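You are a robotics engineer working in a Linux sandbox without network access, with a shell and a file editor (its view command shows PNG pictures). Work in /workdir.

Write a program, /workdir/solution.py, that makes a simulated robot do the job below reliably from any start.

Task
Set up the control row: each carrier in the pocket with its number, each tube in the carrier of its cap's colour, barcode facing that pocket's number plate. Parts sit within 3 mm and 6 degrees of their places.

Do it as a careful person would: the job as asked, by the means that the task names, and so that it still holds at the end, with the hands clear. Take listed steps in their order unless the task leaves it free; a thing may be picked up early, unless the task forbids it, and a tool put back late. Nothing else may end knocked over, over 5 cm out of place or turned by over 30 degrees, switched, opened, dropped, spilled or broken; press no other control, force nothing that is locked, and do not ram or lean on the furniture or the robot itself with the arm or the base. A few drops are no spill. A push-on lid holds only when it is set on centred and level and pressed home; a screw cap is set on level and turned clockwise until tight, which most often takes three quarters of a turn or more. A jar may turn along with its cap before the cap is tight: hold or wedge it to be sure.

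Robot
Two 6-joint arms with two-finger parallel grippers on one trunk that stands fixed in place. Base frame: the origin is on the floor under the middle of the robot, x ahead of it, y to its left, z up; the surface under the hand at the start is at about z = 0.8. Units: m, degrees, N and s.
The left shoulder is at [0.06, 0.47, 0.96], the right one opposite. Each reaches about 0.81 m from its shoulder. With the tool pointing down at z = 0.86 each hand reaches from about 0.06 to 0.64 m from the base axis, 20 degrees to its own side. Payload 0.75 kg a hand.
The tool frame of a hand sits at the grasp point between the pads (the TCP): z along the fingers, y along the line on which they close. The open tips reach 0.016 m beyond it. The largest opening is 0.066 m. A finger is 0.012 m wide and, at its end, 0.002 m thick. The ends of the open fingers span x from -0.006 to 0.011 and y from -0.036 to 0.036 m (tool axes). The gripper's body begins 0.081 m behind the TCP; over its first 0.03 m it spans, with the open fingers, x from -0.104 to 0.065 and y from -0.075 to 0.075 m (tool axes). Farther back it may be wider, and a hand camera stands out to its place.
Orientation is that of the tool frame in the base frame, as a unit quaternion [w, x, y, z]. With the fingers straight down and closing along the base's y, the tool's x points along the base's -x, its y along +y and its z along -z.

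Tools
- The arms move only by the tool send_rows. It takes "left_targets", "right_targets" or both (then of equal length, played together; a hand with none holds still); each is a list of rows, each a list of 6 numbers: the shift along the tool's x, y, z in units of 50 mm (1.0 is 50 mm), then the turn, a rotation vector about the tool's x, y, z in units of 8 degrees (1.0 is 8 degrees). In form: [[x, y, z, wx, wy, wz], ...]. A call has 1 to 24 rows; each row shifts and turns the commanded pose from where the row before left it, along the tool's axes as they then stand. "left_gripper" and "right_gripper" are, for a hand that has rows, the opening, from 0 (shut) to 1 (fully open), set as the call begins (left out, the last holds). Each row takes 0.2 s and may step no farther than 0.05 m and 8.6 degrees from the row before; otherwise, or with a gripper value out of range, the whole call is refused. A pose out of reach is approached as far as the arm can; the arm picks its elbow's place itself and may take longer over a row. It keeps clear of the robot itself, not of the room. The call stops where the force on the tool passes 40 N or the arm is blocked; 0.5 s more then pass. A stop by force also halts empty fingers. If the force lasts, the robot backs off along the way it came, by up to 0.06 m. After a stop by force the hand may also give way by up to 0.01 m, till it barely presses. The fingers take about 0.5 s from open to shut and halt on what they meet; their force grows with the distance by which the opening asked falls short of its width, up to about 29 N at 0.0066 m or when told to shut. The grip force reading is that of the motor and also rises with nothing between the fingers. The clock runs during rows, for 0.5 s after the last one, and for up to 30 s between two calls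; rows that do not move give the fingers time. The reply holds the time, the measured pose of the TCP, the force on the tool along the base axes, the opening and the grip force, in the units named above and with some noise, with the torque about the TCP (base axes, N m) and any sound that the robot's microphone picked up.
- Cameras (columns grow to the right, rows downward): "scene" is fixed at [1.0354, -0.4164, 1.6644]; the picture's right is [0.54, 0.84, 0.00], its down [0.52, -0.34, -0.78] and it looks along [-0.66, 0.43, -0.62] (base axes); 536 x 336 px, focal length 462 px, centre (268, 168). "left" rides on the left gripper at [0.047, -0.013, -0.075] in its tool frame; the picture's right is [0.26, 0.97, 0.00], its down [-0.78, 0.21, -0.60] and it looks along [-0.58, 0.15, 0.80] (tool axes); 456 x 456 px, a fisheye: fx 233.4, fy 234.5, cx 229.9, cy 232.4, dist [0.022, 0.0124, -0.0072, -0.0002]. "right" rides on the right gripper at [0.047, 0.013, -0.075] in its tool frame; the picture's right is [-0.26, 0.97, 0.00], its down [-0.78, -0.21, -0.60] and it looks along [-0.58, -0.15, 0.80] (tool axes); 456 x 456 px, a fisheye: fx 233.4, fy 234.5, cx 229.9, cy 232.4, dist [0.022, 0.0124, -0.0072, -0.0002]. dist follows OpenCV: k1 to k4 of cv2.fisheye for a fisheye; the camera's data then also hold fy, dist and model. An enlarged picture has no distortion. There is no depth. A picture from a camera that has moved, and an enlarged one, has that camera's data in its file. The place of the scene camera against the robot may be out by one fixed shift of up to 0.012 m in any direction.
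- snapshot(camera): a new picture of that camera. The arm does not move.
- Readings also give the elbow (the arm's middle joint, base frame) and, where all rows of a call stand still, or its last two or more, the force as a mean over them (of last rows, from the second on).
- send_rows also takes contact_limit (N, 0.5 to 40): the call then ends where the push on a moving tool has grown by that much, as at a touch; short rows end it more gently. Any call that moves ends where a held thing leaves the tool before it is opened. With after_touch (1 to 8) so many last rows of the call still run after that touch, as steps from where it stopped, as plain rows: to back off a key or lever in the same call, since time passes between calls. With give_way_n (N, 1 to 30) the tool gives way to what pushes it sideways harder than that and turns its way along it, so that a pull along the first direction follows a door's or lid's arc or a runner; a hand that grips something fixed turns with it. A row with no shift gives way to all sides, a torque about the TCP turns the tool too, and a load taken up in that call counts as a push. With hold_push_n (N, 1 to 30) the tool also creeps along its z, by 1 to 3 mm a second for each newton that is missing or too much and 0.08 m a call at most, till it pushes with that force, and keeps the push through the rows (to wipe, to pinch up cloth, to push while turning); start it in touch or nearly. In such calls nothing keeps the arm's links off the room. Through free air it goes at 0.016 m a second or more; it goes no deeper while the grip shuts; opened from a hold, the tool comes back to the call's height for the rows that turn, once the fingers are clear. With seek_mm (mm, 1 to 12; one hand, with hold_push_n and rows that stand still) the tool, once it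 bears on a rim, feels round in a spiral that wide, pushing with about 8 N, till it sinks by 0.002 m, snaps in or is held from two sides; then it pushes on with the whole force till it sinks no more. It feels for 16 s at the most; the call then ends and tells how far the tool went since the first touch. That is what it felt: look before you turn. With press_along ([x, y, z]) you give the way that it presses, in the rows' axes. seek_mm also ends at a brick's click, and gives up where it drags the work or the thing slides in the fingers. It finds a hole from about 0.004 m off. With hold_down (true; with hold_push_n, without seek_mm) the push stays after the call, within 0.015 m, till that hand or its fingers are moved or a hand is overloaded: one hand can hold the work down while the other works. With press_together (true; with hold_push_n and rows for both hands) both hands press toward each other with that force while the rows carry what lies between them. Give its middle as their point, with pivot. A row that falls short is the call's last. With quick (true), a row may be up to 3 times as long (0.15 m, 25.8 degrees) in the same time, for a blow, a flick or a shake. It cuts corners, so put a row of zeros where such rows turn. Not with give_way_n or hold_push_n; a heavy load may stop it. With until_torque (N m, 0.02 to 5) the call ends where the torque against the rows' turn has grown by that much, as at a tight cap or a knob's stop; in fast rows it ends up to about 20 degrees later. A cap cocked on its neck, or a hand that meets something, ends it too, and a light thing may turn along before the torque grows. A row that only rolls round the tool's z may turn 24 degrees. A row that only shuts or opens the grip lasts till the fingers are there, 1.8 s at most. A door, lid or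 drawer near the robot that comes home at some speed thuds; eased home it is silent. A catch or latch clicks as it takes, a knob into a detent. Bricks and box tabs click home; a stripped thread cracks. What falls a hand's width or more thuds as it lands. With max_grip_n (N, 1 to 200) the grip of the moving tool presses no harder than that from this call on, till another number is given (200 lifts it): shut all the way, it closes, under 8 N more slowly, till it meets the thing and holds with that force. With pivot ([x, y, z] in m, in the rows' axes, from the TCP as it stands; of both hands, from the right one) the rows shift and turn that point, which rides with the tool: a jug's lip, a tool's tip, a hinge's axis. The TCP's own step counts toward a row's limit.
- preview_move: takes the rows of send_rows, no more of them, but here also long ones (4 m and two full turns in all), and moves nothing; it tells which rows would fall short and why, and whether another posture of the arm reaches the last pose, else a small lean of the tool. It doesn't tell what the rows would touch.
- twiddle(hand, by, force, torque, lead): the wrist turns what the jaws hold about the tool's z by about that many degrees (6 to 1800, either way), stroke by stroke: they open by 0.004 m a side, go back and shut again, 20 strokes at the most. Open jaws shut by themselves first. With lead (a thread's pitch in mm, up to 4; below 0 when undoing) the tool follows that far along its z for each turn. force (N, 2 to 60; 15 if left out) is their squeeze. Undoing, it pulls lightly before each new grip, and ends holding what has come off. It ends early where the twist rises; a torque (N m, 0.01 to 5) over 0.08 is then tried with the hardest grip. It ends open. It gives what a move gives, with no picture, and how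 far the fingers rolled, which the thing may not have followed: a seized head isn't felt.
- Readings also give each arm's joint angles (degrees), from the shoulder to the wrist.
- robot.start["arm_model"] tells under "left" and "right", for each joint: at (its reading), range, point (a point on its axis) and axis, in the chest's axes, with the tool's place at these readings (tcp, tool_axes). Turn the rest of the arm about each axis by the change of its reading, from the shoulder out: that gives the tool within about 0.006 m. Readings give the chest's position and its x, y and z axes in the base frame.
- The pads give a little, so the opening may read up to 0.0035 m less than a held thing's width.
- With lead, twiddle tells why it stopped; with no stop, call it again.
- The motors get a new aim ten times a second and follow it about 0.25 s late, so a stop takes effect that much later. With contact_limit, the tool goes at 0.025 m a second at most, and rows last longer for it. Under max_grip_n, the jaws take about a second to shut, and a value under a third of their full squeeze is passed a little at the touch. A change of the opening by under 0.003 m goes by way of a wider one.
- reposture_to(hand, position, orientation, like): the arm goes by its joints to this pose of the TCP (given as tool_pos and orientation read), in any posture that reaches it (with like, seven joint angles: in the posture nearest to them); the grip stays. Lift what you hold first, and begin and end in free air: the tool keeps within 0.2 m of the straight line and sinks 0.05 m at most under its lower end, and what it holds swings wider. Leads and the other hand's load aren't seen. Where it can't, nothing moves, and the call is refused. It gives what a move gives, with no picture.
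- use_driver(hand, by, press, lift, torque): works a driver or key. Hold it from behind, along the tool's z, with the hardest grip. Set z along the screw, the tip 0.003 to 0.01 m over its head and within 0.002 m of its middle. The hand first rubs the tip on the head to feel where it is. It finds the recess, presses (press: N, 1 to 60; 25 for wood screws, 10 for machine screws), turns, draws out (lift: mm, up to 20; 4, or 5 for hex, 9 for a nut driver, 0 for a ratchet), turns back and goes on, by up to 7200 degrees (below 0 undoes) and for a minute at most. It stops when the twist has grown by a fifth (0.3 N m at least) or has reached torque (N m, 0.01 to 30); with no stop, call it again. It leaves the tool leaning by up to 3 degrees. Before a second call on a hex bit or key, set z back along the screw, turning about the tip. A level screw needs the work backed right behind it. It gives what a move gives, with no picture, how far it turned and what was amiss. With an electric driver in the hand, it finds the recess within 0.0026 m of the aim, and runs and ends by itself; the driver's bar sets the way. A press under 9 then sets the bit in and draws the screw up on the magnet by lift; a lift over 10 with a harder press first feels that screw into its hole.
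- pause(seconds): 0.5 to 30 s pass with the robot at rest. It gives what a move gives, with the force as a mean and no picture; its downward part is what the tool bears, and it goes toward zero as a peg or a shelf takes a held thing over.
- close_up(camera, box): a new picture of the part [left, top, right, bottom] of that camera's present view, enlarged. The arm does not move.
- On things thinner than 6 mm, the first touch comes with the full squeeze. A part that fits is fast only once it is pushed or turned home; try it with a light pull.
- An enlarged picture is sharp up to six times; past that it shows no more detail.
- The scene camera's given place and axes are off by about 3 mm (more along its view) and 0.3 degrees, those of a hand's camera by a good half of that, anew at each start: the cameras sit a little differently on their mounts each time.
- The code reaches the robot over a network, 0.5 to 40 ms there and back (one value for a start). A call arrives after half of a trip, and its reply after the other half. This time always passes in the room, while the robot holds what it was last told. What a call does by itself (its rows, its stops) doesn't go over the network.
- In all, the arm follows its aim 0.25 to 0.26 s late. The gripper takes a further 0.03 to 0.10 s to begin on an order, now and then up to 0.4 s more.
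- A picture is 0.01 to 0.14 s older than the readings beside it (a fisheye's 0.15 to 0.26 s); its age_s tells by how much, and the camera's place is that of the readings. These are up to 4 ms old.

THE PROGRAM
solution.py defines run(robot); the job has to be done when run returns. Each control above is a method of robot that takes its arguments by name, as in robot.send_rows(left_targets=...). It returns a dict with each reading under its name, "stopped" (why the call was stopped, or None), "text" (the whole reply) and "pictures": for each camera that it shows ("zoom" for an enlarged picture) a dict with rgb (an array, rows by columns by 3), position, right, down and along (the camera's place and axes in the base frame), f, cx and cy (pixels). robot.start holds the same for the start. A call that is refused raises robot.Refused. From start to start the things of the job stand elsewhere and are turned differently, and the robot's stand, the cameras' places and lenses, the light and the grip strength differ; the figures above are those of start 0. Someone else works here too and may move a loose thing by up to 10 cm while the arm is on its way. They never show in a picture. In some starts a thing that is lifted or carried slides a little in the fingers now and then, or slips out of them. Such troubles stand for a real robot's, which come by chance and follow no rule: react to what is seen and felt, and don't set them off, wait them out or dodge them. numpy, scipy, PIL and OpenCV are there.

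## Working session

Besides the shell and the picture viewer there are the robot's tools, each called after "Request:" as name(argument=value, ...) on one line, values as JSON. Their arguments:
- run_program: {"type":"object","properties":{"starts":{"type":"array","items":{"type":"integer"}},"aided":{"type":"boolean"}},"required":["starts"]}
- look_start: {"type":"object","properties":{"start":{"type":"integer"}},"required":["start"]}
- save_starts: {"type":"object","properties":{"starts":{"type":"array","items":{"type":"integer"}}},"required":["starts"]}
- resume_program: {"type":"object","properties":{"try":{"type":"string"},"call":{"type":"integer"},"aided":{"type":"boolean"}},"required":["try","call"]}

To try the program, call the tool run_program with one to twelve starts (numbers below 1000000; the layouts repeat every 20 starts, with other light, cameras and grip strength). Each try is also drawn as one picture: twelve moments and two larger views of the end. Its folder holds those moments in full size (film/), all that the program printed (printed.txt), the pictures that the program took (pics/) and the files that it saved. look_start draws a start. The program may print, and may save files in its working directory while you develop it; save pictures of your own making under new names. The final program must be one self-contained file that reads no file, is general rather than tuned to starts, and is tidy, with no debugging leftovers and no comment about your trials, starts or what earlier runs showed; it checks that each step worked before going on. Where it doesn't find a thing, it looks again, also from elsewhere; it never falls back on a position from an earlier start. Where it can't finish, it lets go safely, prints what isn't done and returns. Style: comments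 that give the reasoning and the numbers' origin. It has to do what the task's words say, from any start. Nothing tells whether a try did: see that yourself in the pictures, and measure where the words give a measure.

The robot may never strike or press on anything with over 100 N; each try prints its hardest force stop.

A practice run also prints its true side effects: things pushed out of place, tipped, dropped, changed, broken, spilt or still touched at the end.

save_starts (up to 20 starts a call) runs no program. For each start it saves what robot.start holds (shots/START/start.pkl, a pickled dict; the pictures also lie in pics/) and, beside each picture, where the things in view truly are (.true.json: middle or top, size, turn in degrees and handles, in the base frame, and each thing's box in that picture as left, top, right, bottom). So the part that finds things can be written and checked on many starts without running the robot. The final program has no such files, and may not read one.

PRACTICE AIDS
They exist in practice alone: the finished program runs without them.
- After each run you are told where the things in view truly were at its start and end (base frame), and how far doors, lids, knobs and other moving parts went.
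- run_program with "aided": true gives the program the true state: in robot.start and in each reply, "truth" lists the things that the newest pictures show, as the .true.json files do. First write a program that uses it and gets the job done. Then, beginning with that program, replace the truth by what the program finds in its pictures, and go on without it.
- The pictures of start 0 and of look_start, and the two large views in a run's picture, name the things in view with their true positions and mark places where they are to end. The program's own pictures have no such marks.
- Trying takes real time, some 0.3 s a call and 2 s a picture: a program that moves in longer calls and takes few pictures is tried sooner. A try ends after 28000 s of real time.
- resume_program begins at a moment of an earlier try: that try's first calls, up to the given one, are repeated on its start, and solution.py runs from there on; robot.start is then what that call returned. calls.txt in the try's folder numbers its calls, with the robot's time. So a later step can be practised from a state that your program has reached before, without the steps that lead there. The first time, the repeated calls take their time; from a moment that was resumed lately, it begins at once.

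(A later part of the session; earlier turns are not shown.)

```bash
cd /workdir; cat src/f_station.py src/g_plan.py
```

```text
# ---------------------------------------------------------------- what is on the table

class Station:
    """The parts on the table as far as they have been seen, kept up to date by every picture."""

    # How far a part may have gone sideways and up, and how far it may have leant, since the last picture.
    RESTING = slack(1.5, 0.1, 0.1)
    IN_POCKET = slack(0.4, 0.1, 0.1)
    FALLEN = slack(2.0, 1.0, 1.5, 3.0)
    LET_GO = slack(2.5, 3.0, 3.5)

    def __init__(self, robot):
        self.robot = robot
        self.pockets = [Pocket(colour, pose(position=(*POCKETS[colour], 0))) for colour in COLOURS]
        self.arms = [Arm(robot, side) for side in ("left", "right")]
        self.cups, self.loose = [], []
        self.strayed = {}       # where each part that has gone missing was last, by its name
        self.base = self.scene = None       # the base's and the scene camera's poses

    def get(self, kind, colour):
        return next((part for part in self.pockets + self.loose if type(part) is kind and part.colour == colour), None)

    def forget(self, part):
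        note("forget", part)  #D
        self.loose = [other for other in self.loose if other is not part]
        self.strayed[str(part)] = part.grip_point

    def seats(self, part):
        """The seats for this kind of part that no other is in."""
        seats = self.pockets if isinstance(part, Carrier) else self.cups + [c for c in self.loose if isinstance(c, Carrier)]
        return [seat for seat in seats if not any(other.seat is seat and other is not part for other in self.loose)]

    def settle(self, part):
        """Tell from a part's fitted pose whether it is seated or stands on the table, and take that as exact."""
        upright = part.lean < 6.5
        part.seat = next((seat for seat in self.seats(part) if upright and np.linalg.norm(part.foot - seat.floor) < 3.5), None)
        part.steady = bool(part.seat) or (upright and -4 < part.foot[2] < PLATE[4] / 2)
        if part.steady:
            middle = part.grip_point
            if not (isinstance(part, Tube) and part.seat):      # only a seated tube can lean
                part.frame = pose(aligning(part.axis, UP) @ part.frame[:3, :3], part.foot)
            height = part.seat.floor[2] if part.seat else 0
            part.frame = moved(part.frame, [*(middle - part.grip_point)[:2], height - part.foot[2], 0, 0, 0])

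    def drop(self, part):
        """The first guess for a part that has left the hand: it fell straight down, into a seat if there is one."""
        seat = next((seat for seat in self.seats(part) if np.hypot(*(seat.foot - part.foot)[:2]) < 8), None)
        part.frame = moved(part.frame, [*(seat.floor - part.foot if seat else -part.bottom * UP), 0, 0, 0])
        if isinstance(part, Tube):
            part.read = False

    def missing(self):
        wanted = [(Carrier, colour) for colour in COLOURS] + [(Tube, colour) for colour in HUES]
        return [kind(colour, None) for kind, colour in wanted if not self.get(kind, colour)]

    def locate(self, view, doubt):
        """Find the row in a view that is given in the base frame."""
        view.shift(pose(position=(0, 0, -TABLE)))
        change = find_row(view, doubt, self.pockets)
        if change is not None:
            self.base = change @ pose(position=(0, 0, -TABLE))
        return change is not None

    def watch(self, area=None):
        """Search the scene camera's picture, or its close-up of an area. Arms and posts may hide things in it."""
        view = View(self.robot.snapshot(camera="scene")["pictures"]["scene"])
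        if self.scene is None:
            if not self.locate(view, np.diag([8, 8, 8, 0.3, 0.3, 0.3]) ** 2):
                return
            self.scene = view.frame
        view.frame = self.scene
        if area is not None:
            view = view.enlarged(self.robot, "scene", np.array(list(itertools.product(*area, (0, 90))))) or view
        refine(view, self.pockets + self.loose, np.diag([0.5, 0.5, 0.5, 0.03, 0.03, 0.03]) ** 2, {}, others=self.cups)
        self.search(view)

    def look(self, arm, unsure=None):
        """Fit a picture from the hand. It corrects the arm, the part in the hand and the others that show.

        unsure is a part that has just been let go. A part that should show and does not is forgotten.
        """
        view, special = arm.view(), arm.held or unsure
        parts = [part for part in self.pockets + self.loose if part is not special]
        others = self.cups + [special] * bool(special)
        before = {part: part.frame for part in parts}
        prior, doubt = view.tool, arm.doubt()
        free = {part: self.IN_POCKET if isinstance(part.seat, Pocket) else self.RESTING if part.steady else self.FALLEN
                for part in self.loose}
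        rough_align(view, parts, doubt, others)
        cover = refine(view, parts, doubt, free, others, prior=prior)
        # While the arm is little known, a few edges could be the wrong ones.
        least = max(20 if np.trace(doubt[:3, :3]) < 3 ** 2 else 60, 0.4 * sum(part.count for part in parts))
        sound = sum(part.count for part in parts if part.support > 0.5) >= least
        note("look", arm.side, "SOUND" if sound else "UNSOUND", gap(prior, view.tool), " ".join(f"{str(p)[:3]}{type(p).__name__[0]}{p.count}:{p.support:.2f}" for p in parts if p.count > 20))  #D
        for part in parts:
            if not (sound and part.shows):
                part.frame = before[part]
            if sound and part in self.loose and part.count >= 30 and part.support < 0.3:
                self.forget(part)
        if sound:
            arm.learn(view.tool, cover)
        view.shift(arm.tool @ np.linalg.inv(view.tool))
        if special:
            doubt = arm.play() if arm.held else self.LET_GO
            refind(view, special, doubt, parts + self.cups)
            if isinstance(special, Tube) and special.shows:
                self.inspect(arm, view, special, doubt)
            if arm.held:
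                arm.hold = np.linalg.inv(arm.tool) @ special.frame
            elif special.shows:
                self.settle(special)
            else:
                self.forget(special)
        keep("look", (len(self.robot.log) - 1, view.frame, view.tool, view.opening, [(type(p).__name__, p.colour, p.frame) for p in self.pockets + self.loose]))  #D
        self.search(view)
        return view

    def inspect(self, arm, view, tube, doubt):
        """Fit a tube and its label in a close-up of a fitted view."""
        corners = apply(tube.frame, list(itertools.product((-11, 11), (-11, 11), (24 if tube.seat else 0, 82))))
        view = view.enlarged(self.robot, arm.side, corners)
        if view is None:
            return
        others = [part for part in self.cups + self.loose if part is not tube]
        keep_zoom(view, tube, others, arm.held is tube)  #D
        fitted = Tube(tube.colour, tube.frame, tube.seat, tube.read)
        refine(view, [fitted], FIXED, {fitted: doubt}, others, radii=(10, 6, 4, 2))
        angle, printed = find_print(view, fitted, others)
        if printed:
            fitted = Label(tube.colour, fitted.frame @ pose(turn(UP * angle)), tube.seat, True)
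            spin = np.r_[0, 0, 0, 6 * fitted.axis]
            refine(view, [fitted], FIXED, {fitted: doubt + slack(0, 0, 1.5) + np.outer(spin, spin)}, others)
        facing = abs(bearing(apply(np.linalg.inv(fitted.frame), view.eye)))
        note("inspect", tube, angle, printed, fitted.count, fitted.support, gap(tube.frame, fitted.frame), "facing", facing)  #D
        if not fitted.shows:
            return
        if printed and facing < 75:       # seen more flatly, text can pass for bars
            tube.frame, tube.read = fitted.frame, True
        else:
            change = 0 if angle is None or tube.read else angle
            tube.frame = fitted.frame @ pose(turn(UP * (change - angle if printed else change)))

    def search(self, view):
        """Add the parts that are new in a fitted view, or that someone has moved."""
        shown = [part for part in self.loose if part.shows or any(part is arm.held for arm in self.arms)]
        for part in shown:
            if part.colour is None:
                part.colour = band_colour(view, part, shown)
                self.add(part)
        found = spot_carriers(view, self.pockets + shown)
        for kind in {type(part) for part in self.missing()}:
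            found += [spot_seated(view, kind, seat, self.pockets + shown) for seat in self.seats(kind(None, None))]
            found += spot_rack(view, self.pockets) if kind is Tube and len(self.cups) < len(CUPS) else []
        for part in filter(None, found):
            if not any(np.linalg.norm(part.foot - other.foot) < 15 for other in self.loose):
                self.add(part)
        for part in self.missing():
            if str(part) in self.strayed:
                part = spot_fallen(view, type(part), part.colour, self.pockets + self.cups + shown)
                if part:
                    self.add(part)

    def add(self, part):
        """Take in a part, unless one of its kind and colour shows elsewhere or is in a hand."""
        note("add", part, part.foot, part.lean, part.count, part.support)  #D
        check(self, part)  #D
        twins = [other for other in self.loose if other is not part and part.colour and str(other) == str(part)]
        if any(twin.shows or twin is arm.held for twin in twins for arm in self.arms):
            part.colour = None
            return
        twins += [other for other in self.loose if other.colour is None and np.linalg.norm(other.foot - part.foot) < 15]
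        self.loose = [other for other in self.loose if other is not part and other not in twins] + [part]
        self.strayed.pop(str(part), None)
        if isinstance(part.seat, Cup) and all(np.hypot(*(cup.foot - part.foot)[:2]) > 15 for cup in self.cups):
            self.cups.append(part.seat)
        self.settle(part)

    def is_covered(self, seat, part):
        """Whether something that was dropped lies in this part's way into a seat."""
        pillars = [pillar for other in self.loose if other is not part and not other.steady for pillar in other.pillars()]
        return any(np.hypot(*(seat.foot[:2] - (x, y))) < radius + 0.6 * part.WIDTH and top > seat.foot[2] + seat.RIM - 2
                   for x, y, radius, top in pillars)

    def obstacles(self, but=None):
        """Everything in the way but one part. A fallen part counts as thinner, since it rolls aside at a touch."""
        parts = [part for part in self.pockets + self.cups + self.loose if str(part) != str(but)]
        pillars = [(x, y, radius - 6 * part.fallen, top) for part in parts for x, y, radius, top in part.pillars()]
        deck = apply(self.base, list(itertools.product(DECK[:2], DECK[2:4], DECK[4:])))
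        deck = (deck[:, 0].min(), deck[:, 0].max(), deck[:, 1].min(), deck[:, 1].max(), deck[0, 2])
        return Obstacles(np.float32(pillars), np.float32([*FURNITURE, deck, POST]))


class Obstacles:
    """Pillars (x, y, radius, top) and boxes (from and to x, from and to y, top), the last of which is the post."""

    def __init__(self, pillars, boxes):
        self.pillars, self.boxes = pillars, boxes
        self.tops = np.r_[pillars[:, 3], boxes[:, 4]]

    def distances(self, points):
        """How far each point is beside each obstacle, and how far above it."""
        x, y, z = np.moveaxis(np.float32(points), -1, 0)[..., None]
        (px, py, radius, _), (x0, x1, y0, y1, _) = self.pillars.T, self.boxes.T
        beside = np.hypot(x - px, y - py) - radius, np.maximum(np.maximum(x0 - x, x - x1), np.maximum(y0 - y, y - y1))
        return np.concatenate(beside, -1), z - self.tops

    def clearance(self, points):
        return np.maximum(*self.distances(points)).min()

    def fall(self, points):
        """How far these points can sink till one of them meets something."""
        beside, above = self.distances(points)
        return above[beside < 0].min()

    def passage(self, clouds, margin):
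        """For each cloud of points: how far it must be raised to be clear by margin, and its distance from the post."""
        beside, above = self.distances(clouds)
        return np.where(beside < margin, margin - above, 0)[..., :-1].max((1, 2)), beside[..., -1].min(1)

# ---------------------------------------------------------------- choosing poses and ways

TILTS = np.arange(-48, 67, 6)
HEADINGS = np.arange(-180, 180, 5)
TURNS = np.array([[tool_axes(heading, tilt) for heading in HEADINGS] for tilt in TILTS])
SIGHT = np.array([0.0, 0.0, 150.0])     # in the tool frame: a thing here shows from the side, clear of the fingers
TRAVEL_MARGIN = 13.0                    # a long move may end 5 mm off, and bow by as much
LEEWAY = 7.0                            # how much higher than its middle a lying part may be taken
BOWS = [np.zeros(3)] + [outward(angle) * size for size in (25, 50, 85, 130) for angle in range(0, 360, 45)]


class Transfer:
    """A way to bring a part to the pose of goal, which is another part of its kind.

    It is gripped at height along its axis, with the tool at this tilt and at the heading first. It is set down at
    the heading second.
    """

    def __init__(self, cost, arm, part, goal, height, tilt, first, second):
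        self.cost, self.arm, self.part, self.goal = cost, arm, part, goal
        self.height, self.tilt, self.first, self.second = height, tilt, first, second


def seated(part, seat):
    return type(part)(part.colour, pose(position=seat.floor), seat)


def placed(part, place, axis=UP):
    """The part as it would rest on the table with its axis this way, and its grip point over the place."""
    goal = type(part)(part.colour, pose(aligning(UP, axis), place - part.GRIP_HEIGHT * axis))
    goal.frame = raised(goal.frame, -goal.bottom)
    return goal


def tool_pose(point, heading, tilt, anchor=GRIP):
    """The tool's pose that puts the anchor, a point of the tool frame, at this point."""
    axes = tool_axes(heading, tilt)
    return pose(axes, point - axes @ anchor)


def open_width(part):
    return part.WIDTH + 13      # a move ends up to 3 mm off, and the pictures may be out by as much


def pose_costs(arm, point, anchor, best_tilt, opening, obstacles, wanted=True):
    """What speaks against putting the anchor at the point, for each tilt and heading; infinite if it can't be done."""
    tools = np.tile(np.eye(4), (2, *TURNS.shape[:2], 1, 1))
    tools[..., :3, :3], tools[..., :3, 3] = TURNS, point - TURNS @ anchor
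    tools[1, ..., 2, 3] += 70       # on the way in and out
    stretch, spare = arm.strain(tools)
    tools, stretch, spare = tools[0], stretch.max(0), spare.min(0)
    hand, room = hand_points(opening, arm.mount[:3, 3]), np.zeros(stretch.shape)
    possible = (stretch < arm.REACH - 6) & (spare > 9) & wanted
    room[possible] = [obstacles.clearance(apply(tool, hand)) for tool in tools[possible]]
    sideways = wrap(HEADINGS - bearing(point - arm.shoulder))
    # A nearly straight arm moves coarsely, and a tilt lets the camera see the part's side.
    costs = (((TILTS[:, None] - best_tilt) / 20) ** 2 + (sideways / 80) ** 2
             + (np.maximum(stretch - 535, 0) / 24) ** 2 + (np.maximum(13 - room, 0) / 5) ** 2)
    for failed in arm.failures:     # what has gone wrong once is tried in another way
        unlike = ((tools[..., :3, :3] - failed[:3, :3]) ** 2).sum((-1, -2)) / 0.5 ** 2
        costs += 4 * np.exp(-unlike - ((tools[..., :3, 3] - failed[:3, 3]) ** 2).sum(-1) / 60 ** 2)
    return np.where(room > 3.5, costs, np.inf)


def plan_look(station, arms, place, sideways):
    """An arm and a pose for a look at a place, from its shoulder's side or that many degrees round from there."""
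    point, obstacles = np.array([*place[:2], 20.0]), station.obstacles()
    costs = np.array([pose_costs(arm, point, SIGHT, 18, arm.opening, obstacles, (TILTS[:, None] >= 0) & (HEADINGS % 10 == 0))
                      + (wrap(HEADINGS - 0.6 * bearing(point - arm.shoulder) - sideways) / 25) ** 2 + 1.5 * arm.parked
                      for arm in arms])
    k, i, j = np.unravel_index(costs.argmin(), costs.shape)
    return (arms[k], tool_pose(point, HEADINGS[j], TILTS[i], SIGHT)) if np.isfinite(costs.min()) else None


def grip_costs(arm, part, height, obstacles, wanted):
    """The costs of the poses that hold the part where it is. The jaws must close square across its axis."""
    skew = abs(outward(HEADINGS + 90) @ part.axis) / np.sin(np.radians(7))
    point, best_tilt = part.foot + height * part.axis + part.fallen * LEEWAY * UP, 0 if part.fallen else part.BEST_TILT
    return pose_costs(arm, point, GRIP, best_tilt, open_width(part), obstacles, wanted & (skew < 1.3)) + part.fallen * skew ** 2


def plan_transfer(station, arms, part, goal, swivel=None):
    """The best way to bring a part to the goal, turned about the vertical by swivel if that is given."""
    obstacles, best = station.obstacles(part), None
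    # The tool keeps its angle to the part. So it tilts by as much as the part's lean along the heading changes.
    before, after = (np.degrees(np.arctan2(outward(HEADINGS) @ end.axis, end.axis[2])) for end in (part, goal))
    rows = np.arange(len(TILTS))
    later = rows[:, None, None] + np.round((before[:, None] - after) / (TILTS[1] - TILTS[0])).astype(int)
    change = wrap(HEADINGS - HEADINGS[:, None])
    if swivel is None:
        turning = (change / 150) ** 2
    else:
        # What is left of the turn takes another transfer. A barcode should face the camera on the way in.
        left = abs(wrap(change - swivel))
        turning = np.where(left <= 2.5, 0, 12 + left / 8) + (HEADINGS / 50) ** 4
    for height, arm in itertools.product((part.GRIP_HEIGHT, *(part.SPARE_GRIPS if part.fallen else ())), arms):
        if best and best.height != height:
            break
        if arm.held is part:
            unlike = ((TURNS - arm.tool[:3, :3]) ** 2).sum((-1, -2))
            first, height = np.where(unlike == unlike.min(), 0, np.inf), (apply(arm.tool, GRIP) - part.foot) @ part.axis
        else:
            wanted = np.isin(later, rows).any(2) & ((TILTS[:, None] >= -12) | part.fallen)     # else the camera sees no side
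            first = grip_costs(arm, part, height, obstacles, wanted)
        second = grip_costs(arm, goal, height, obstacles, np.isin(rows, later[np.isfinite(first)])[:, None])
        second = np.where(np.isin(later, rows), second[np.clip(later, 0, rows[-1]), np.arange(len(HEADINGS))], np.inf)
        costs = first[:, :, None] + second + turning + 2 * arm.parked + abs(height - part.GRIP_HEIGHT) / 5
        i, j, k = np.unravel_index(costs.argmin(), costs.shape)
        if costs[i, j, k] < (best.cost if best else np.inf):
            best = Transfer(costs[i, j, k], arm, part, goal, height, TILTS[i], HEADINGS[j], HEADINGS[k])
    return best


def free_places(station, part, room=58):
    """Places on the bare table in front of the row, with room for the hand."""
    places = np.array(list(itertools.product(range(-185, -84, 20), range(-300, 221, 20), [0.0])))
    others = [other.foot[:2] for other in station.cups + station.loose if other is not part]
    return places[np.linalg.norm(places[:, None, :2] - np.array(others), axis=2).min(1) > room]


def cheapest(plans):
    return min(filter(None, plans), key=lambda plan: plan.cost, default=None)


def stops(station, part):
    """Where a part could be put down on its way, to be taken anew. Both arms reach the middle of the table best."""
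    shoulders = np.array([arm.shoulder for arm in station.arms])
    places = sorted((place for place in free_places(station, part) if np.hypot(*(place - part.foot)[:2]) > 25),
                    key=lambda place: np.linalg.norm(shoulders - place, axis=1).max())
    if isinstance(part, Carrier):
        yield from (placed(part, place) for place in places[:4])
    else:
        yield from (seated(part, cup) for cup in station.seats(part) if cup in station.cups)
    if part.fallen:         # it can also be laid down so that it points in a handier way
        obstacles = station.obstacles(part)
        for place, angle in itertools.product(places[:30:6], range(0, 360, 30)):
            goal = placed(part, place, outward(angle))
            if goal.foot[0] > FRONT_EDGE + 40 and obstacles.clearance(apply(goal.frame, goal.skin()) + 3 * UP) > 2:
                yield goal


def plan_relay(station, arms, part, goal):
    """For a part that no one grip can bring all the way: the first leg."""
    plans = []
    for stop in stops(station, part):
        second = plan_transfer(station, station.arms, stop, goal)
        first = second and plan_transfer(station, arms, part, stop)
        if first:
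            first.cost += second.cost + 5
            plans.append(first)
    return cheapest(plans)


def best_detour(arm, straight, obstacles):
    """The cost and the poses of the best way that is bowed sideways from this one, and raised over what is in it.

    A load is kept low and back from the table's edge, so that it would not come to harm if it slipped.
    """
    clouds = np.array([apply(tool, arm.skin()) for tool in straight])
    phase = np.linspace(0, np.pi, len(straight))[:, None]
    across = unit(np.cross(UP, straight[-1, :3, 3] - straight[0, :3, 3]))
    best, least = None, np.inf
    for bow, wave in itertools.product(BOWS, (0, -25, 25)):
        detour = np.sin(phase) ** 0.8 * bow + np.sin(2 * phase) * wave * across
        way = straight.copy()
        way[:, :3, 3] += detour
        lengths = way_lengths(way)
        if lengths[-1] >= least:
            continue
        rise, post = obstacles.passage(clouds + detour[:, None], TRAVEL_MARGIN)
        level = (way[:, 2, 3] + rise - abs(lengths - lengths[:, None])).max(1)      # slopes of 45 degrees
        level = np.minimum(np.maximum.accumulate(level), np.maximum.accumulate(level[::-1])[::-1])      # one hump
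        lift, way[:, 2, 3] = level - way[:, 2, 3], level
        stretch, spare = arm.strain(way)
        cost = (way_lengths(way)[-1] + lift[0] + lift[-1] + 2 * (np.maximum(18 - post, 0) ** 2).mean()
                + 40 * (np.maximum(stretch - arm.REACH, 0) + np.maximum(6 - spare, 0)).max())
        if arm.held:
            cost += 3 * lift.mean() + 2 * np.maximum(FRONT_EDGE + 70 - way[:, 0, 3], 0).mean()
        if cost < least and post.min() > min(6, post[0], post[-1]) - 0.5 and post[-1] > 2:
            best, least = way, cost
    return least, best


def plan_route(arm, target, obstacles):
    """The poses that lead to the target: up if need be, across, and down.

    Where the wrist would run into an end of its turn on the way, the hand nods to pass round that.
    """
    for nod in (0, 20, -20, 40, 60):
        cost, way = best_detour(arm, arm.straight(arm.tool, target, nod), obstacles)
        if way is not None:
            up, down = np.array([arm.tool, way[0]]), np.array([way[-1], target])
            tools = [tool for leg in (up, way, down) if leg is way or way_lengths(leg)[-1] > 0.5 for tool in paced(leg, arm.PACE)]
            note("route", arm.side, arm.tool[:3, 3], target[:3, 3], "nod", nod, "top", way[:, 2, 3].max(), "cost", cost)  #D
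            if arm.joint_route(tools) is not None:
                return tools
    arm.failures.append(target)
    raise Trouble(f"the {arm.side} arm finds no way there")
```

```bash
cd /workdir; cat src/h_job.py
```

```text
# ---------------------------------------------------------------- the job

# Offsets along and across the hand's heading. A pocket's chamfer takes a carrier from 1.5 mm off.
AIMS = np.array([(0, 0), (-1.6, 0), (0, 2), (0, -2)])                           # for one try after the other
ROCKS = np.array([(0, 0), (-2.5, 0), (2.5, 0), (0, 2.5), (0, -2.5), (0, 0)])    # for a part that has caught


class Job:
    STEPS = 60      # nine transfers do it; the rest is for relays, second turns and mishaps
    TRIES = 1       # at a part's seat, before it is put aside and taken anew

    def __init__(self, robot):
        self.station = Station(robot)
        self.arms = self.station.arms
        self.arm = self.arms[0]     # the arm at work; the other one is parked
        self.lost = set()           # names of parts that a search of the whole table did not find
        self.tries = 0              # at setting down the part in the hand
        self.shifted = set()        # names of parts that have made room once, so that they don't go to and fro
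        self.checked = False        # whether the row has been looked over since the last transfer
        self.finished = False       # whether nothing is left that can be done

    # ------------------------------------------------------------ getting about

    def travel(self, target):
        self.arm.follow(plan_route(self.arm, target, self.station.obstacles(self.arm.held)))

    def withdraw(self):
        if not self.arm.parked:
            self.travel(self.arm.base @ self.arm.rest_pose)
            self.arm.parked = True

    def use(self, arm):
        if arm is not self.arm:
            self.withdraw()
        self.arm, arm.parked = arm, False

    def lift(self):
        """Straight up, till the hand and its load are clear of what stands close round them."""
        arm = self.arm
        rise, _ = self.station.obstacles(arm.held).passage(apply(arm.tool, arm.skin())[None], TRAVEL_MARGIN)
        if rise[0] > 1:
            arm.go(raised(arm.tool, min(rise[0], 90)), pace=10)

    def survey(self, place, sideways=0, arms=None):
        """Look at a place from high enough to see a hand's breadth round it. Returns the view, if there is one."""
        plan = plan_look(self.station, arms or self.arms, place, sideways)
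        if plan is None:
            return None
        self.use(plan[0])
        if self.arm.opening < 30:
            self.arm.set_jaws(40)
        self.travel(plan[1])
        return self.station.look(self.arm)

    # ------------------------------------------------------------ one transfer

    def sight(self, part):
        """Look, and make sure that the part is where the hand is about to take it."""
        expected = part.grip_point
        view = self.station.look(self.arm, unsure=None if part.steady else part)
        if not part.shows:
            self.station.forget(part)
        if part not in self.station.loose or np.linalg.norm(part.grip_point - expected) > 8:
            raise Trouble(f"the {part} is not where it was")
        check(self.station, part)  #D
        return view

    def take(self, plan):
        """Pick the part up. Tells False, with the part untouched, if a closer look calls for another plan."""
        arm, part, station = plan.arm, plan.part, self.station

        def grip(height=0.0):
            axes = tool_axes(plan.first, plan.tilt)
            if part.fallen:
                axes = aligning(axes[:, 1], axes[:, 1] - part.axis * (part.axis @ axes[:, 1])) @ axes
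            tool = pose(axes, part.foot + plan.height * part.axis - axes @ GRIP)
            # A lying tube is lower than the fingertips reach, so it is taken nearer to them.
            rise, _ = station.obstacles(part).passage(apply(tool, arm.skin())[None], 1.5)
            if rise[0] > LEEWAY:
                raise Trouble(f"there is no room for the hand at the {part}")
            return raised(tool, height + rise[0])

        arm.set_jaws(open_width(part))
        over = part.top - grip()[2, 3] + 18     # the fingertips pass the part's top here
        self.travel(grip(over + 22))
        view = self.sight(part)
        if isinstance(part, Tube) and part.steady:
            read = part.read
            station.inspect(arm, view, part, station.RESTING)
            check(self.station, part)  #D
            if part.read and not read:
                return False
        arm.go(grip(over + 6))
        arm.settle(grip(over + 6), within=2.0)
        self.sight(part)
        arm.go(grip(4), pace=10)
        self.sight(part)
        if not arm.settle(grip(), within=1.0) and np.linalg.norm(arm.miss(grip())[:3]) > 3.5:
            raise Trouble(f"the hand does not get round the {part}")
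        arm.set_jaws(0)
        note("SHUT", part, arm.opening, arm.miss(grip()))  #D
        if not arm.grips(part):
            raise Trouble(f"the fingers did not close on the {part}")
        hold = np.linalg.inv(arm.tool) @ part.frame
        arm.held, arm.hold, part.seat, part.steady = part, hold, None, False
        self.tries, self.checked = 0, False
        self.lift()
        self.check_hold()
        if np.linalg.norm(apply(arm.hold - hold, part.GRIP_HEIGHT * UP)) > 7:       # half the length of a cap
            self.tries = self.TRIES
            raise Trouble(f"the {part} has slid in the fingers")
        return True

    def check_hold(self):
        """Feel and see that the part is in the hand, and measure how it sits there now."""
        arm, part = self.arm, self.arm.held
        if not arm.grips(part):
            raise Trouble(f"the {part} slipped out of the fingers")
        self.station.look(arm)
        note("HOLD", part, arm.opening, apply(np.linalg.inv(arm.tool), part.grip_point) - GRIP, np.degrees(part.axis), part.support)  #D
        check(self.station, part)  #D

    def set_down(self, plan):
        arm, part, goal, seat = plan.arm, plan.part, plan.goal, plan.goal.seat
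        depth = seat.RIM - seat.FLOOR if seat else 0.0

        def lowest(part):
            return np.array([*part.grip_point[:2], part.bottom]) if goal.fallen else part.foot

        def place():
            return seat.floor if seat else lowest(goal)

        def bottom():
            """The point that is to come to the place, in the tool frame."""
            return apply(np.linalg.inv(arm.tool), lowest(part))

        def height():
            return (lowest(part) - place())[2]

        def tool_at(level, offset=(0, 0)):
            """The tool's pose for the part as it is to end, but that far over its place and by an offset beside it."""
            change = turn(UP * (plan.second - heading_of(arm.tool)))
            change = aligning(change @ part.axis, goal.axis) @ change
            if seat and isinstance(part, Tube) and part.read:
                change = turn(UP * np.clip(wrap(180 - bearing(change @ part.frame[:3, 0])), -10, 10)) @ change
            rotation = change @ arm.tool[:3, :3]
            turned = type(part)(None, pose(rotation @ arm.hold[:3, :3], rotation @ arm.hold[:3, 3]))
            return pose(rotation, place() + turn(UP * plan.second) @ [*offset, level] - lowest(turned))

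        def aim(offset):
            """Hover just over the rim."""
            for _ in range(7):
                miss = arm.miss(tool_at(height(), offset), bottom())
                if np.hypot(*miss[:2]) < 1.0 and np.linalg.norm(miss[3:]) < 2 and depth + 0.5 < height() < depth + 6:
                    break
                arm.go(tool_at(np.clip(height() - 1, depth + 2, depth + 4), offset), bottom())

        def sink(offset):
            """Go down in short steps, which the soft joints turn into a light push.

            A harder push would shift the part in the fingers, so one that catches in its seat is rocked instead.
            """
            rocks = list(ROCKS if seat else ROCKS[:1])
            while height() > 1.5:
                before = height()
                arm.go(tool_at(max(before - 4.5, -1), offset), bottom(), pace=6, free=False)
                note("down", height(), arm.miss(tool_at(height()), bottom())[:2])  #D
                if height() < before - 1.2:
                    offset = offset if height() > depth - 3 else (0, 0)
                elif rocks and height() > 3:
                    offset = rocks.pop(0)
                else:
                    break
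            self.check_hold()
            note("DOWN", height())  #D

        self.tries += 1
        self.travel(tool_at(depth + TRAVEL_MARGIN + 2))
        self.check_hold()
        arm.go(tool_at(depth + 7), bottom(), pace=10)
        self.check_hold()
        # A tilted wrist gives under a push and slides a carrier forward by about 4 mm, so that is aimed short.
        for offset in AIMS - [2.4 * np.hypot(*arm.tool[:2, 2]), 0] if isinstance(seat, Pocket) else np.zeros((3, 2)):
            hand = apply(tool_at(LEEWAY * goal.fallen), hand_points(arm.opening, arm.mount[:3, 3]))
            if self.station.obstacles(part).clearance(hand) < 2 or (seat and self.station.is_covered(seat, part)):
                raise Trouble(f"there is no room for the hand at the {part}'s place")
            aim(offset)
            sink(offset)
            if height() < 3.5:      # from here, a seat guides it the rest of the way
                self.let_go()
                note("PLACED", part, part.seat, part.foot - place(), part.lean, part.support, getattr(part, "swivel", 0.0))  #D
                check(self.station, part)  #D
                return
            arm.go(raised(arm.tool, depth + 5 - height()), pace=10)
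        raise Trouble(f"the {part} does not go down into its place")

    def let_go(self):
        """Open, rise clear of the part and see how it has come to rest."""
        arm, part = self.arm, self.arm.held
        arm.held = None
        arm.set_jaws(open_width(part))
        arm.go(raised(arm.tool, part.top + 32 - arm.tool[2, 3]), pace=10)
        self.station.look(arm, unsure=part)

    def lower(self):
        """The last resort for a part in the hand: it is let go just over whatever is under it."""
        arm = self.arm
        fall = self.station.obstacles(arm.held).fall(apply(arm.tool, arm.skin()))
        arm.go(raised(arm.tool, 3 - fall), pace=10)
        self.let_go()

    def recover(self):
        """After a trouble: bring the hand clear, and see how things stand."""
        arm, station, dropped = self.arm, self.station, None
        if arm.held and not arm.grips(arm.held):
            dropped, arm.held = arm.held, None
            station.drop(dropped)
        else:
            arm.failures.append(arm.tool)
        if not arm.held and arm.shut:
            arm.set_jaws(arm.opening + 13)
        self.lift()
        if dropped or station.strayed:      # it may stand anywhere, even on top of another
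            arm.go(raised(arm.tool, max(130 - arm.tool[2, 3], 0)))
        station.look(arm, unsure=dropped)

    # ------------------------------------------------------------ the whole

    def attempt(self, action, *arguments):
        """Tell whether an action went through. If not, the hand is brought clear."""
        try:
            action(*arguments)
            return True
        except (Trouble, self.station.robot.Refused) as trouble:
            print(f"Trouble: {trouble}.")
            note("TROUBLE", trouble)  #D
            if action != self.recover and self.station.base is not None:
                self.attempt(self.recover)
            return False

    def scout(self, arm, y):
        """Look for the row from a hand, held as high as at the start and that far to its own side."""
        arm.reposture(pose(tool_axes(0, 0), (300, y * arm.sign, 1050)), arm.zero)
        view = View(self.station.robot.snapshot(camera=arm.side)["pictures"][arm.side])
        arm.park()
        self.station.locate(view, np.diag([8, 8, 8, 3, 3, 3]) ** 2)

    def prepare(self):
        """Find the row and the parts, and let each arm learn its errors from two looks at them."""
        station = self.station
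        for arm in self.arms:
            self.attempt(arm.park)
        station.watch([(-230, 70), (-250, 0)])
        station.watch([(-230, 70), (0, 270)])
        for y, arm in itertools.product((40, 200), self.arms):
            if station.base is None:
                self.attempt(self.scout, arm, y)
        if station.base is not None:
            for arm in self.arms:
                arm.base = station.base
            for arm in self.arms[::-1]:
                self.attempt(self.survey, (-40, 110 * arm.sign), 0, [arm])
                self.attempt(self.survey, (-80, 30 * arm.sign), -25 * arm.sign, [arm])

    def hunt(self):
        """Search for the missing parts: where they were last, then all over, then from other sides."""
        station = self.station
        near = [place[:2] for place in station.strayed.values()] or [np.array([-100.0, 0])]
        places = sorted(itertools.product((-185, -90, 5), range(-330, 250, 115)), key=lambda place: np.hypot(*(near[-1] - place)))
        for sideways in (0, 40, -40):
            unread = [part.foot for part in station.loose if part.colour is None]
            for place in [*unread, *near, *places]:
                if set(map(str, station.missing())) <= self.lost:
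                    return
                note("MISSING", *station.missing(), place)  #D
                self.survey(place, sideways)
            self.withdraw()
            station.watch()
        self.lost |= set(map(str, station.missing()))
        station.strayed.clear()

    def home(self, part):
        """The seat that a part belongs in, if it is ready for it."""
        seat = self.station.get(Pocket if isinstance(part, Carrier) else Carrier, part.colour)
        ready = seat in self.station.seats(part) and (isinstance(part, Carrier) or self.is_done(seat))
        return seat if ready and not self.station.is_covered(seat, part) else None

    def is_done(self, part):
        """A seat leaves a part less than the task's 3 mm. Of its 6 degrees, some are kept for the reading's error."""
        if part.seat is None or part.seat.colour != part.colour:
            return False
        return isinstance(part, Carrier) or (part.read and abs(part.swivel) < 3 and np.hypot(part.swivel, part.lean) < 5)

    def plan_home(self, part, arms):
        """The next transfer on a part's way to its seat."""
        seat = self.home(part)
        if seat is None and isinstance(part, Tube) and part.fallen:       # it can wait in the rack
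            seat = next((cup for cup in self.station.seats(part) if isinstance(cup, Cup)), None)
        if seat is None:
            return None
        goal = seated(part, seat)
        if isinstance(part, Tube) and not part.fallen:
            plan = plan_transfer(self.station, arms, part, goal, part.swivel)
            if plan and not part.read:
                plan.cost += 3      # a closer look may call for another plan
            return plan
        plan = plan_transfer(self.station, arms, part, goal)
        return plan if plan and plan.cost < 9 else cheapest([plan, plan_relay(self.station, arms, part, goal)])

    def plan_aside(self):
        """A way to put down the part in the hand as near as may be, so that it can be taken anew."""
        station, part = self.station, self.arm.held
        obstacles = station.obstacles(part)
        places = sorted([part.grip_point * [1, 1, 0], *free_places(station, part)],
                        key=lambda place: np.hypot(*(place - part.grip_point)[:2]))[:30]
        if isinstance(part, Tube):
            seats = [seat for seat in station.seats(part) if seat in station.cups or seat.seat]
            goals = [seated(part, seat) for seat in sorted(seats, key=lambda seat: np.linalg.norm(seat.floor - part.foot))]
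        else:
            goals = [placed(part, place) for place in places]
        goals += [placed(part, place, outward(bearing(part.axis))) for place in places if part.fallen]
        for goal in goals:
            if goal.seat or obstacles.clearance(apply(goal.frame, goal.skin()) + 2 * UP) > 1.5:
                plan = plan_transfer(station, [self.arm], part, goal)
                if plan and plan.cost < 14 + 14 * part.fallen:
                    return plan
        return None

    def plan_room(self, part):
        """For a fallen part that the hand cannot get at: a way to put a neighbour aside, its tube first."""
        station = self.station
        free = [other for other in station.loose if other.steady and all(tube.seat is not other for tube in station.loose)]
        distances = {other: np.hypot(*(other.foot - part.grip_point)[:2]) for other in free}
        for other in sorted(free, key=distances.get):
            if distances[other] < 65 and not isinstance(other.seat, Cup) and str(other) not in self.shifted:
                if plan := cheapest(plan_transfer(station, self.arms, other, stop) for stop in stops(station, other)):
                    self.shifted.add(str(other))
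                    return plan
        return None

    def next_transfer(self):
        """What has fallen comes first, before others are set round it; then carriers, then tubes."""
        if self.arm.held:
            return (self.tries < self.TRIES and self.plan_home(self.arm.held, [self.arm])) or self.plan_aside()
        left = [part for part in self.station.loose if part.colour and not self.is_done(part)]
        for part in left:
            if part.fallen and (plan := self.plan_home(part, self.arms) or self.plan_room(part)):
                return plan
        for kind in (Carrier, Tube):
            if plan := cheapest(self.plan_home(part, self.arms) for part in left if isinstance(part, kind) and not part.fallen):
                return plan
        return None

    def look_over(self):
        """See each part once more, and each label in a close-up. A part that does not show counts as missing."""
        station, unseen = self.station, list(self.station.loose)
        for sideways in (0, 0, 30, -30):
            if unseen:
                place = min((part.foot for part in unseen), key=lambda foot: foot[1]) + [0, 50 * (sideways == 0), 0]
                view = self.survey(place, sideways)
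                for part in [part for part in unseen if view and part.shows and np.hypot(*(part.foot - place)[:2]) < 75]:
                    unseen.remove(part)
                    if isinstance(part, Tube):
                        station.inspect(self.arm, view, part, station.RESTING)
        for part in unseen:
            if part in station.loose:
                station.forget(part)
        self.checked = True

    def step(self):
        """Do the next thing."""
        if not self.arm.held:
            self.hunt()
        plan = self.next_transfer()
        if plan:
            note("PLAN", plan.part, plan.arm.side, plan.goal.seat, plan.goal.foot, plan.goal.axis, "cost", plan.cost, "h", plan.height, "tilt", plan.tilt, plan.first, plan.second)  #D
            self.use(plan.arm)
            if self.arm.held or self.take(plan):
                self.set_down(plan)
        elif self.arm.held:
            self.lower()
        elif not self.checked:
            self.look_over()
        else:
            self.finished = True

    def run(self):
        self.prepare()
        if self.station.base is None:
            print("Not done: the row of pockets was not found.")
            return
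        for _ in range(self.STEPS):
            if not self.finished:
                self.attempt(self.step)
        if self.arm.held:
            self.attempt(self.lower)
        if not (self.attempt(self.withdraw) or self.attempt(self.withdraw)):
            self.attempt(self.arm.park)
        left = [*self.station.missing(), *(part for part in self.station.loose if part.colour and not self.is_done(part))]
        print("Not done: " + ", ".join(map(str, left)) + "." if left else "The control row is set up.")


def run(robot):
    Job(robot).run()
```

```bash
cd /workdir; cat t_u1.py; echo -----; cat t_u2.py; echo -----; cat dv2.py; echo -----; cat p7.py; echo ----; cat t_p4.py; cat build.py; cat n.sh; ls runs | tail -30
```

```text
exec(open('/workdir/dv2.py').read())
L=looks('025_start1010'); ims=[]
p=Carrier('red',pose(turn([180,0,0]),(-103.6+0,-53.7,46)))
for call,v,parts in L:
    if 85<=call<=230:
        u=v.project(p.foot-UP*23)
        if v.inside(u,30) and not v.hidden((p.foot-UP*10)[None],[])[0]:
            x,y=u.astype(int); im=v.rgb[max(y-45,0):y+45,max(x-45,0):x+45,::-1].astype(np.uint8)
            im=cv2.resize(im,(200,200),interpolation=cv2.INTER_CUBIC); cv2.putText(im,str(call),(3,14),0,.5,(0,255,0)); ims.append(im)
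ims=ims[:21]
while len(ims)%7: ims.append(ims[0]*0)
cv2.imwrite('v/u.png',np.vstack([np.hstack(ims[k:k+7]) for k in range(0,len(ims),7)]))
-----
exec(open('/workdir/dv2.py').read())
L=looks('025_start1010'); acc=[]
for call,v,parts in L:
    if 85<=call<=230 or call<15:
        pitch=2.0; rgb,grid=plan_view(v,0.0,[(-330,260),(-900,480)],pitch)
        pts=grid.reshape(-1,3); ok=(rgb.sum(2)>0)&~v.hidden(pts[:],[],fingers=True).reshape(rgb.shape[:2])
        d=np.linalg.norm(grid-v.eye,axis=2); acc.append((rgb,np.where(ok,1/d**6,0)))
w=sum(a[1] for a in acc)+1e-30; im=sum(a[0]*a[1][...,None] for a in acc)/w[...,None]
im=np.ascontiguousarray(im[::-1,::-1,::-1].astype(np.uint8)); im=cv2.resize(im,None,fx=2,fy=2)
for y in range(-900,480,100): cv2.putText(im,str(y),(480-y-12,12),0,.4,(0,255,0)); cv2.line(im,(480-y,15),(480-y,25),(0,255,0))
for x in range(-300,260,100): cv2.putText(im,str(x),(2,260-x+4),0,.4,(0,255,0))
cv2.imwrite('v/u.png',im)
-----
import glob,json,pickle,sys,time
for f in sorted(glob.glob('/workdir/src/[a-y]_*.py')): exec(compile(open(f).read(),f,'exec'))
from dv import load,truth
from mont import mont
np.set_printoptions(precision=2,suppress=True,linewidth=170)
def read_tool(r,h):
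    q=r[h+'_orientation']; return pose(Rotation.from_quat([*q[1:],q[0]]).as_matrix(),1000*np.array(r[h+'_tool_pos']))
def origin(T):
    o=np.array(T['red capped control tube']['centre'])*1000+[150.6,97.7,0]; o[2]=800; return o
def true_parts(T):
    o=origin(T)
    P=[Pocket(c,pose(position=[*POCKETS[c],0])) for c in COLOURS]
    for n,t in T.items():
        c=np.array(t['centre'])*1000-o
        if 'banded' in n: P.append(Carrier(n.split()[0],pose(position=c-[0,0,23])))
        if 'control' in n: P.append(Tube(n.split()[0],pose(position=c-[0,0,40])))
    return P
NOTES=[]
def note(*a): NOTES.append(a)
def keep(*a): pass
def keep_zoom(*a): pass
def check(*a): pass
def shots(run):
    log=pickle.load(open(run+'/log.pkl','rb')); last=log[0][2]; out=[]
    fs=sorted((f for f in glob.glob(run+'/pics/*.png') if '/000_' not in f),key=lambda f:int(f.split('/')[-1].split('_')[0]))
    for i,(n,kw,r) in enumerate(log):
        if 'left_tool_pos' in r: last=r
        if n in('snapshot','close_up') and 'refused' not in r:
            out.append((i,kw['camera'],fs[len(out)],last))
    return out
def mkview(h,f,r):
    return View(load(f),read_tool(r,h),r[h+'_grip_width']*1000) if h!='scene' else View(load(f))
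def draw(view,parts,scale=2,fingers=False,others=()):
    im=cv2.resize(np.clip(view.rgb[...,::-1],0,255).astype(np.uint8),None,fx=scale,fy=scale,interpolation=cv2.INTER_CUBIC)
    px=lambda u: tuple((((u+.5)*scale-.5)*16).astype(int))
    if parts:
        o=Outline(view,parts,others)
        if len(o.points):
            off,st=o.search(1.5)
            for u,a,s in zip(o.pixels,off,st): cv2.circle(im,px(u),int(12+3*scale),(0,255,0) if abs(a)<.9 and s>8 else (0,128,255),-1,cv2.LINE_AA,4)
    if fingers:
        for side in(-1,1):
            c=apply(view.tool,finger_corners(view.opening,side)).reshape(-1,4,3)
            for k in range(4):
                for a,b in zip(c[:,k],c[1:,k]):
                    for u in view.project(np.linspace(a,b,25)): cv2.circle(im,px(u),14,(255,255,0),-1,cv2.LINE_AA,4)
    return im
def chain0(m,q):
    T=np.eye(4); P=[];A=[]
    for j in (0,1,3,4,5,6):
        p=np.array(m['point'][j])*1000+[0,0,960]; a=unit(np.array(m['axis'][j])); P.append(apply(T,p)); A.append(T[:3,:3]@a)
        T=T@motion(np.r_[0,0,0,a*(q[j]-m['at'][j])],p)
    tcp=T@pose(np.array(m['tool_axes']).T,np.array(m['tcp'])*1000+[0,0,960]); P=np.array(P);A=np.array(A)
    return tcp,np.c_[np.radians(np.cross(A,tcp[:3,3]-P)),A].T,P,A
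def plot(series,title='',w=520,h=330):
    im=np.full((h,w,3),255,np.uint8); A=np.vstack([np.c_[s[0],s[1]] for s in series]); lo,hi=A.min(0),A.max(0)+1e-9
    f=lambda x,y:(int(45+(x-lo[0])/(hi[0]-lo[0])*(w-55)),int(h-20-(y-lo[1])/(hi[1]-lo[1])*(h-40)))
    for ax in(0,1):
        st=10**np.floor(np.log10((hi[ax]-lo[ax])/4)); st*=5 if (hi[ax]-lo[ax])/st>20 else 2 if (hi[ax]-lo[ax])/st>10 else 1
        for t in np.arange(np.ceil(lo[ax]/st)*st,hi[ax],st):
            a,b=(f(t,lo[1]),f(t,hi[1])) if ax==0 else (f(lo[0],t),f(hi[0],t)); cv2.line(im,a,b,(225,225,225)); cv2.putText(im,f'{t:.3g}' if abs(t)>1e-9 else '0',(a[0]-8,h-5) if ax==0 else (2,a[1]+4),0,.35,(0,0,0))
    for s,c in zip(series,[(0,0,255),(0,160,0),(255,0,0),(0,170,220),(200,0,200),(90,90,90)]*9):
        p=[f(x,y) for x,y in zip(s[0],s[1])]
        for a in p: cv2.circle(im,a,2,c,-1)
        if len(s)<3:
            for a,b in zip(p,p[1:]): cv2.line(im,a,b,c,1,cv2.LINE_AA)
    cv2.putText(im,title,(50,13),0,.45,(0,0,0)); return im
def mkparts(L):
    out=[]
    for k,c,f in L:
        p=Cup(f[:3,3]) if k=='Cup' else globals()[k](c,f); out.append(p)
    return out
def zooms(pat):
    out=[]
    for f in sorted(glob.glob(f'/workdir/runs/{pat}*/keep.pkl')):
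        for tag,d,c,fr,yaw,L in pickle.load(open(f,'rb')).get('zoom',[]):
            v=View.__new__(View); v.__dict__=dict(d); v.rgb=v.rgb.astype(np.float32); out.append((f.split('/')[-2]+' '+tag,v,Tube(c,fr),yaw,mkparts(L)))
    return out
def looks(run):
    """(call, View, parts) of every Station.look of a run"""
    run=glob.glob(f'/workdir/runs/{run}')[0]; S={i:(h,f,r) for i,h,f,r in shots(run)}; out=[]; log=pickle.load(open(run+'/log.pkl','rb'))
    for i,fr,tool,op,L in pickle.load(open(run+'/keep.pkl','rb'))['look']:
        i=i if log[i][0]=='snapshot' else i-1; v=View(load(S[i][1]),tool,op); v.frame=fr; out.append((i,v,mkparts(L)))
    return out
-----
def probe(robot):
    rnd=np.random.default_rng(int(1e4*abs(robot.start['left_tool_pos'][0]))+SEED)
    todo={f"{c} tube" for c in rnd.choice(list(HUES),2,replace=False)}|{f"{rnd.choice(COLOURS)} carrier"}
    class J(Job):
        def travel(self,target):
            arm=self.arm
            if arm.held and str(arm.held) in todo:
                todo.remove(str(arm.held))
                way=plan_route(arm,target,self.station.obstacles(arm.held)); k=max(1,min(len(way)-1,int(rnd.uniform(.25,.85)*len(way))))
                arm.follow(way[:k]); note('DROP',arm.held,arm.held.foot)
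                arm.set_jaws(arm.held.WIDTH+6); arm.set_jaws(0); arm.follow(way[k:])
            else: Job.travel(self,target)
    J(robot).run()
SEED=0
----
exec(open('/workdir/t_plan.py').read().split("if __name__")[0])
import multiprocessing as mp
CASES=[(18,Carrier,'green',(-49.2,-42.3,22.8),(0.93,0.33,0.17)),
       (18,Tube,'green',(-40,-29,14),(1,0,0.06)),(18,Tube,'green',(38,-29,14),(-1,0,0.06)),
       (0,Tube,'yellow',(-30,29,14),(1,0,0.06)),(9,Tube,"blue",(45,-110,7),(-0.1,1,0.02)),(9,Tube,"red",(-33,40,11),(0.1,1,0.02))]
def job(a):
    i,kind,c,foot,axis=a; j,s=mkstation(i)
    for p in s.loose:
        if isinstance(p,Carrier) and (kind is Tube or p.colour!=c): p.frame=pose(position=(*POCKETS[p.colour],4.3)); s.settle(p)
    for p in s.loose:
        if isinstance(p,Tube):
            p.read=True; p.frame=pose(turn(UP*180),p.foot)
            if kind is Tube and p.colour!=c: p.frame=pose(turn(UP*180),(*POCKETS[p.colour],22.3)); s.settle(p)
    p=s.get(kind,c); p.seat=None; p.steady=False; p.frame=pose(aligning(UP,np.array(axis)),foot)
    t0=time.time(); out=[]
    for n in range(16):
        q=j.next_transfer()
        if q is None: out.append('NONE'); break
        out.append(f"{'*' if q.part is p else str(q.part)[:3]+type(q.part).__name__[0]}{q.arm.side[0]}{'cup' if isinstance(q.goal.seat,Cup) else 'home' if q.goal.seat else ('lay' if q.goal.fallen else 'stand')}({q.cost:.0f},h{q.height:.0f},t{q.tilt})")
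        q.part.frame=pose(turn(UP*180)) @ pose(q.goal.frame[:3,:3]) if not q.goal.fallen else q.goal.frame; q.part.frame[:3,3]=q.goal.foot; s.settle(q.part)
        if p.steady: break
    return f"{i} {p} {foot} {time.time()-t0:.0f}s "+' '.join(out)
if __name__=='__main__':
    for l in mp.Pool(2).imap(job,CASES): print(l,flush=True)
"""python3 build.py [final | probe.py]"""
import sys,glob,re
arg=sys.argv[1] if len(sys.argv)>1 else ''
t=''.join(open(f).read() for f in sorted(glob.glob('/workdir/src/[a-y]_*.py')))
if arg=='final':
    t=''.join(l for l in t.splitlines(True) if not l.rstrip().endswith('#D')).rstrip()+'\n'
else:
    t+='\n'+open('/workdir/logw.py').read()+open('/workdir/devtail.py').read()
    if arg: t+='\n'+open(arg).read()
open('/workdir/solution.py','w').write(t); compile(t,'s','exec'); print(len(t.splitlines()),'lines')
#!/bin/bash
# n.sh RUN [grep pattern] [from call] [to call]
d=$(ls -d /workdir/runs/*$1* | tail -1); uniq -c $d/printed.txt | tail -${P:-0}
grep -E "${2:-.}" $d/notes.txt | awk -v a=${3:-0} -v b=${4:-99999} '$1>=a && $1<=b' | sed 's/  */ /g; s/\[ /[/g' | cut -c1-${W:-190}
018_start11
018_start12
018_start15
018_start16
018_start8
019_start0
019_start12
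019_start18
019_start19
019_start3
019_start8
020_start1006
020_start1009
021_start1002
021_start1009
021_start1029
022_start1002
022_start18
022_start19
022_start3
024_start1006
024_start1013
025_start1000
025_start1001
025_start1003
025_start1004
025_start1005
025_start1007
025_start1008
025_start1010
```

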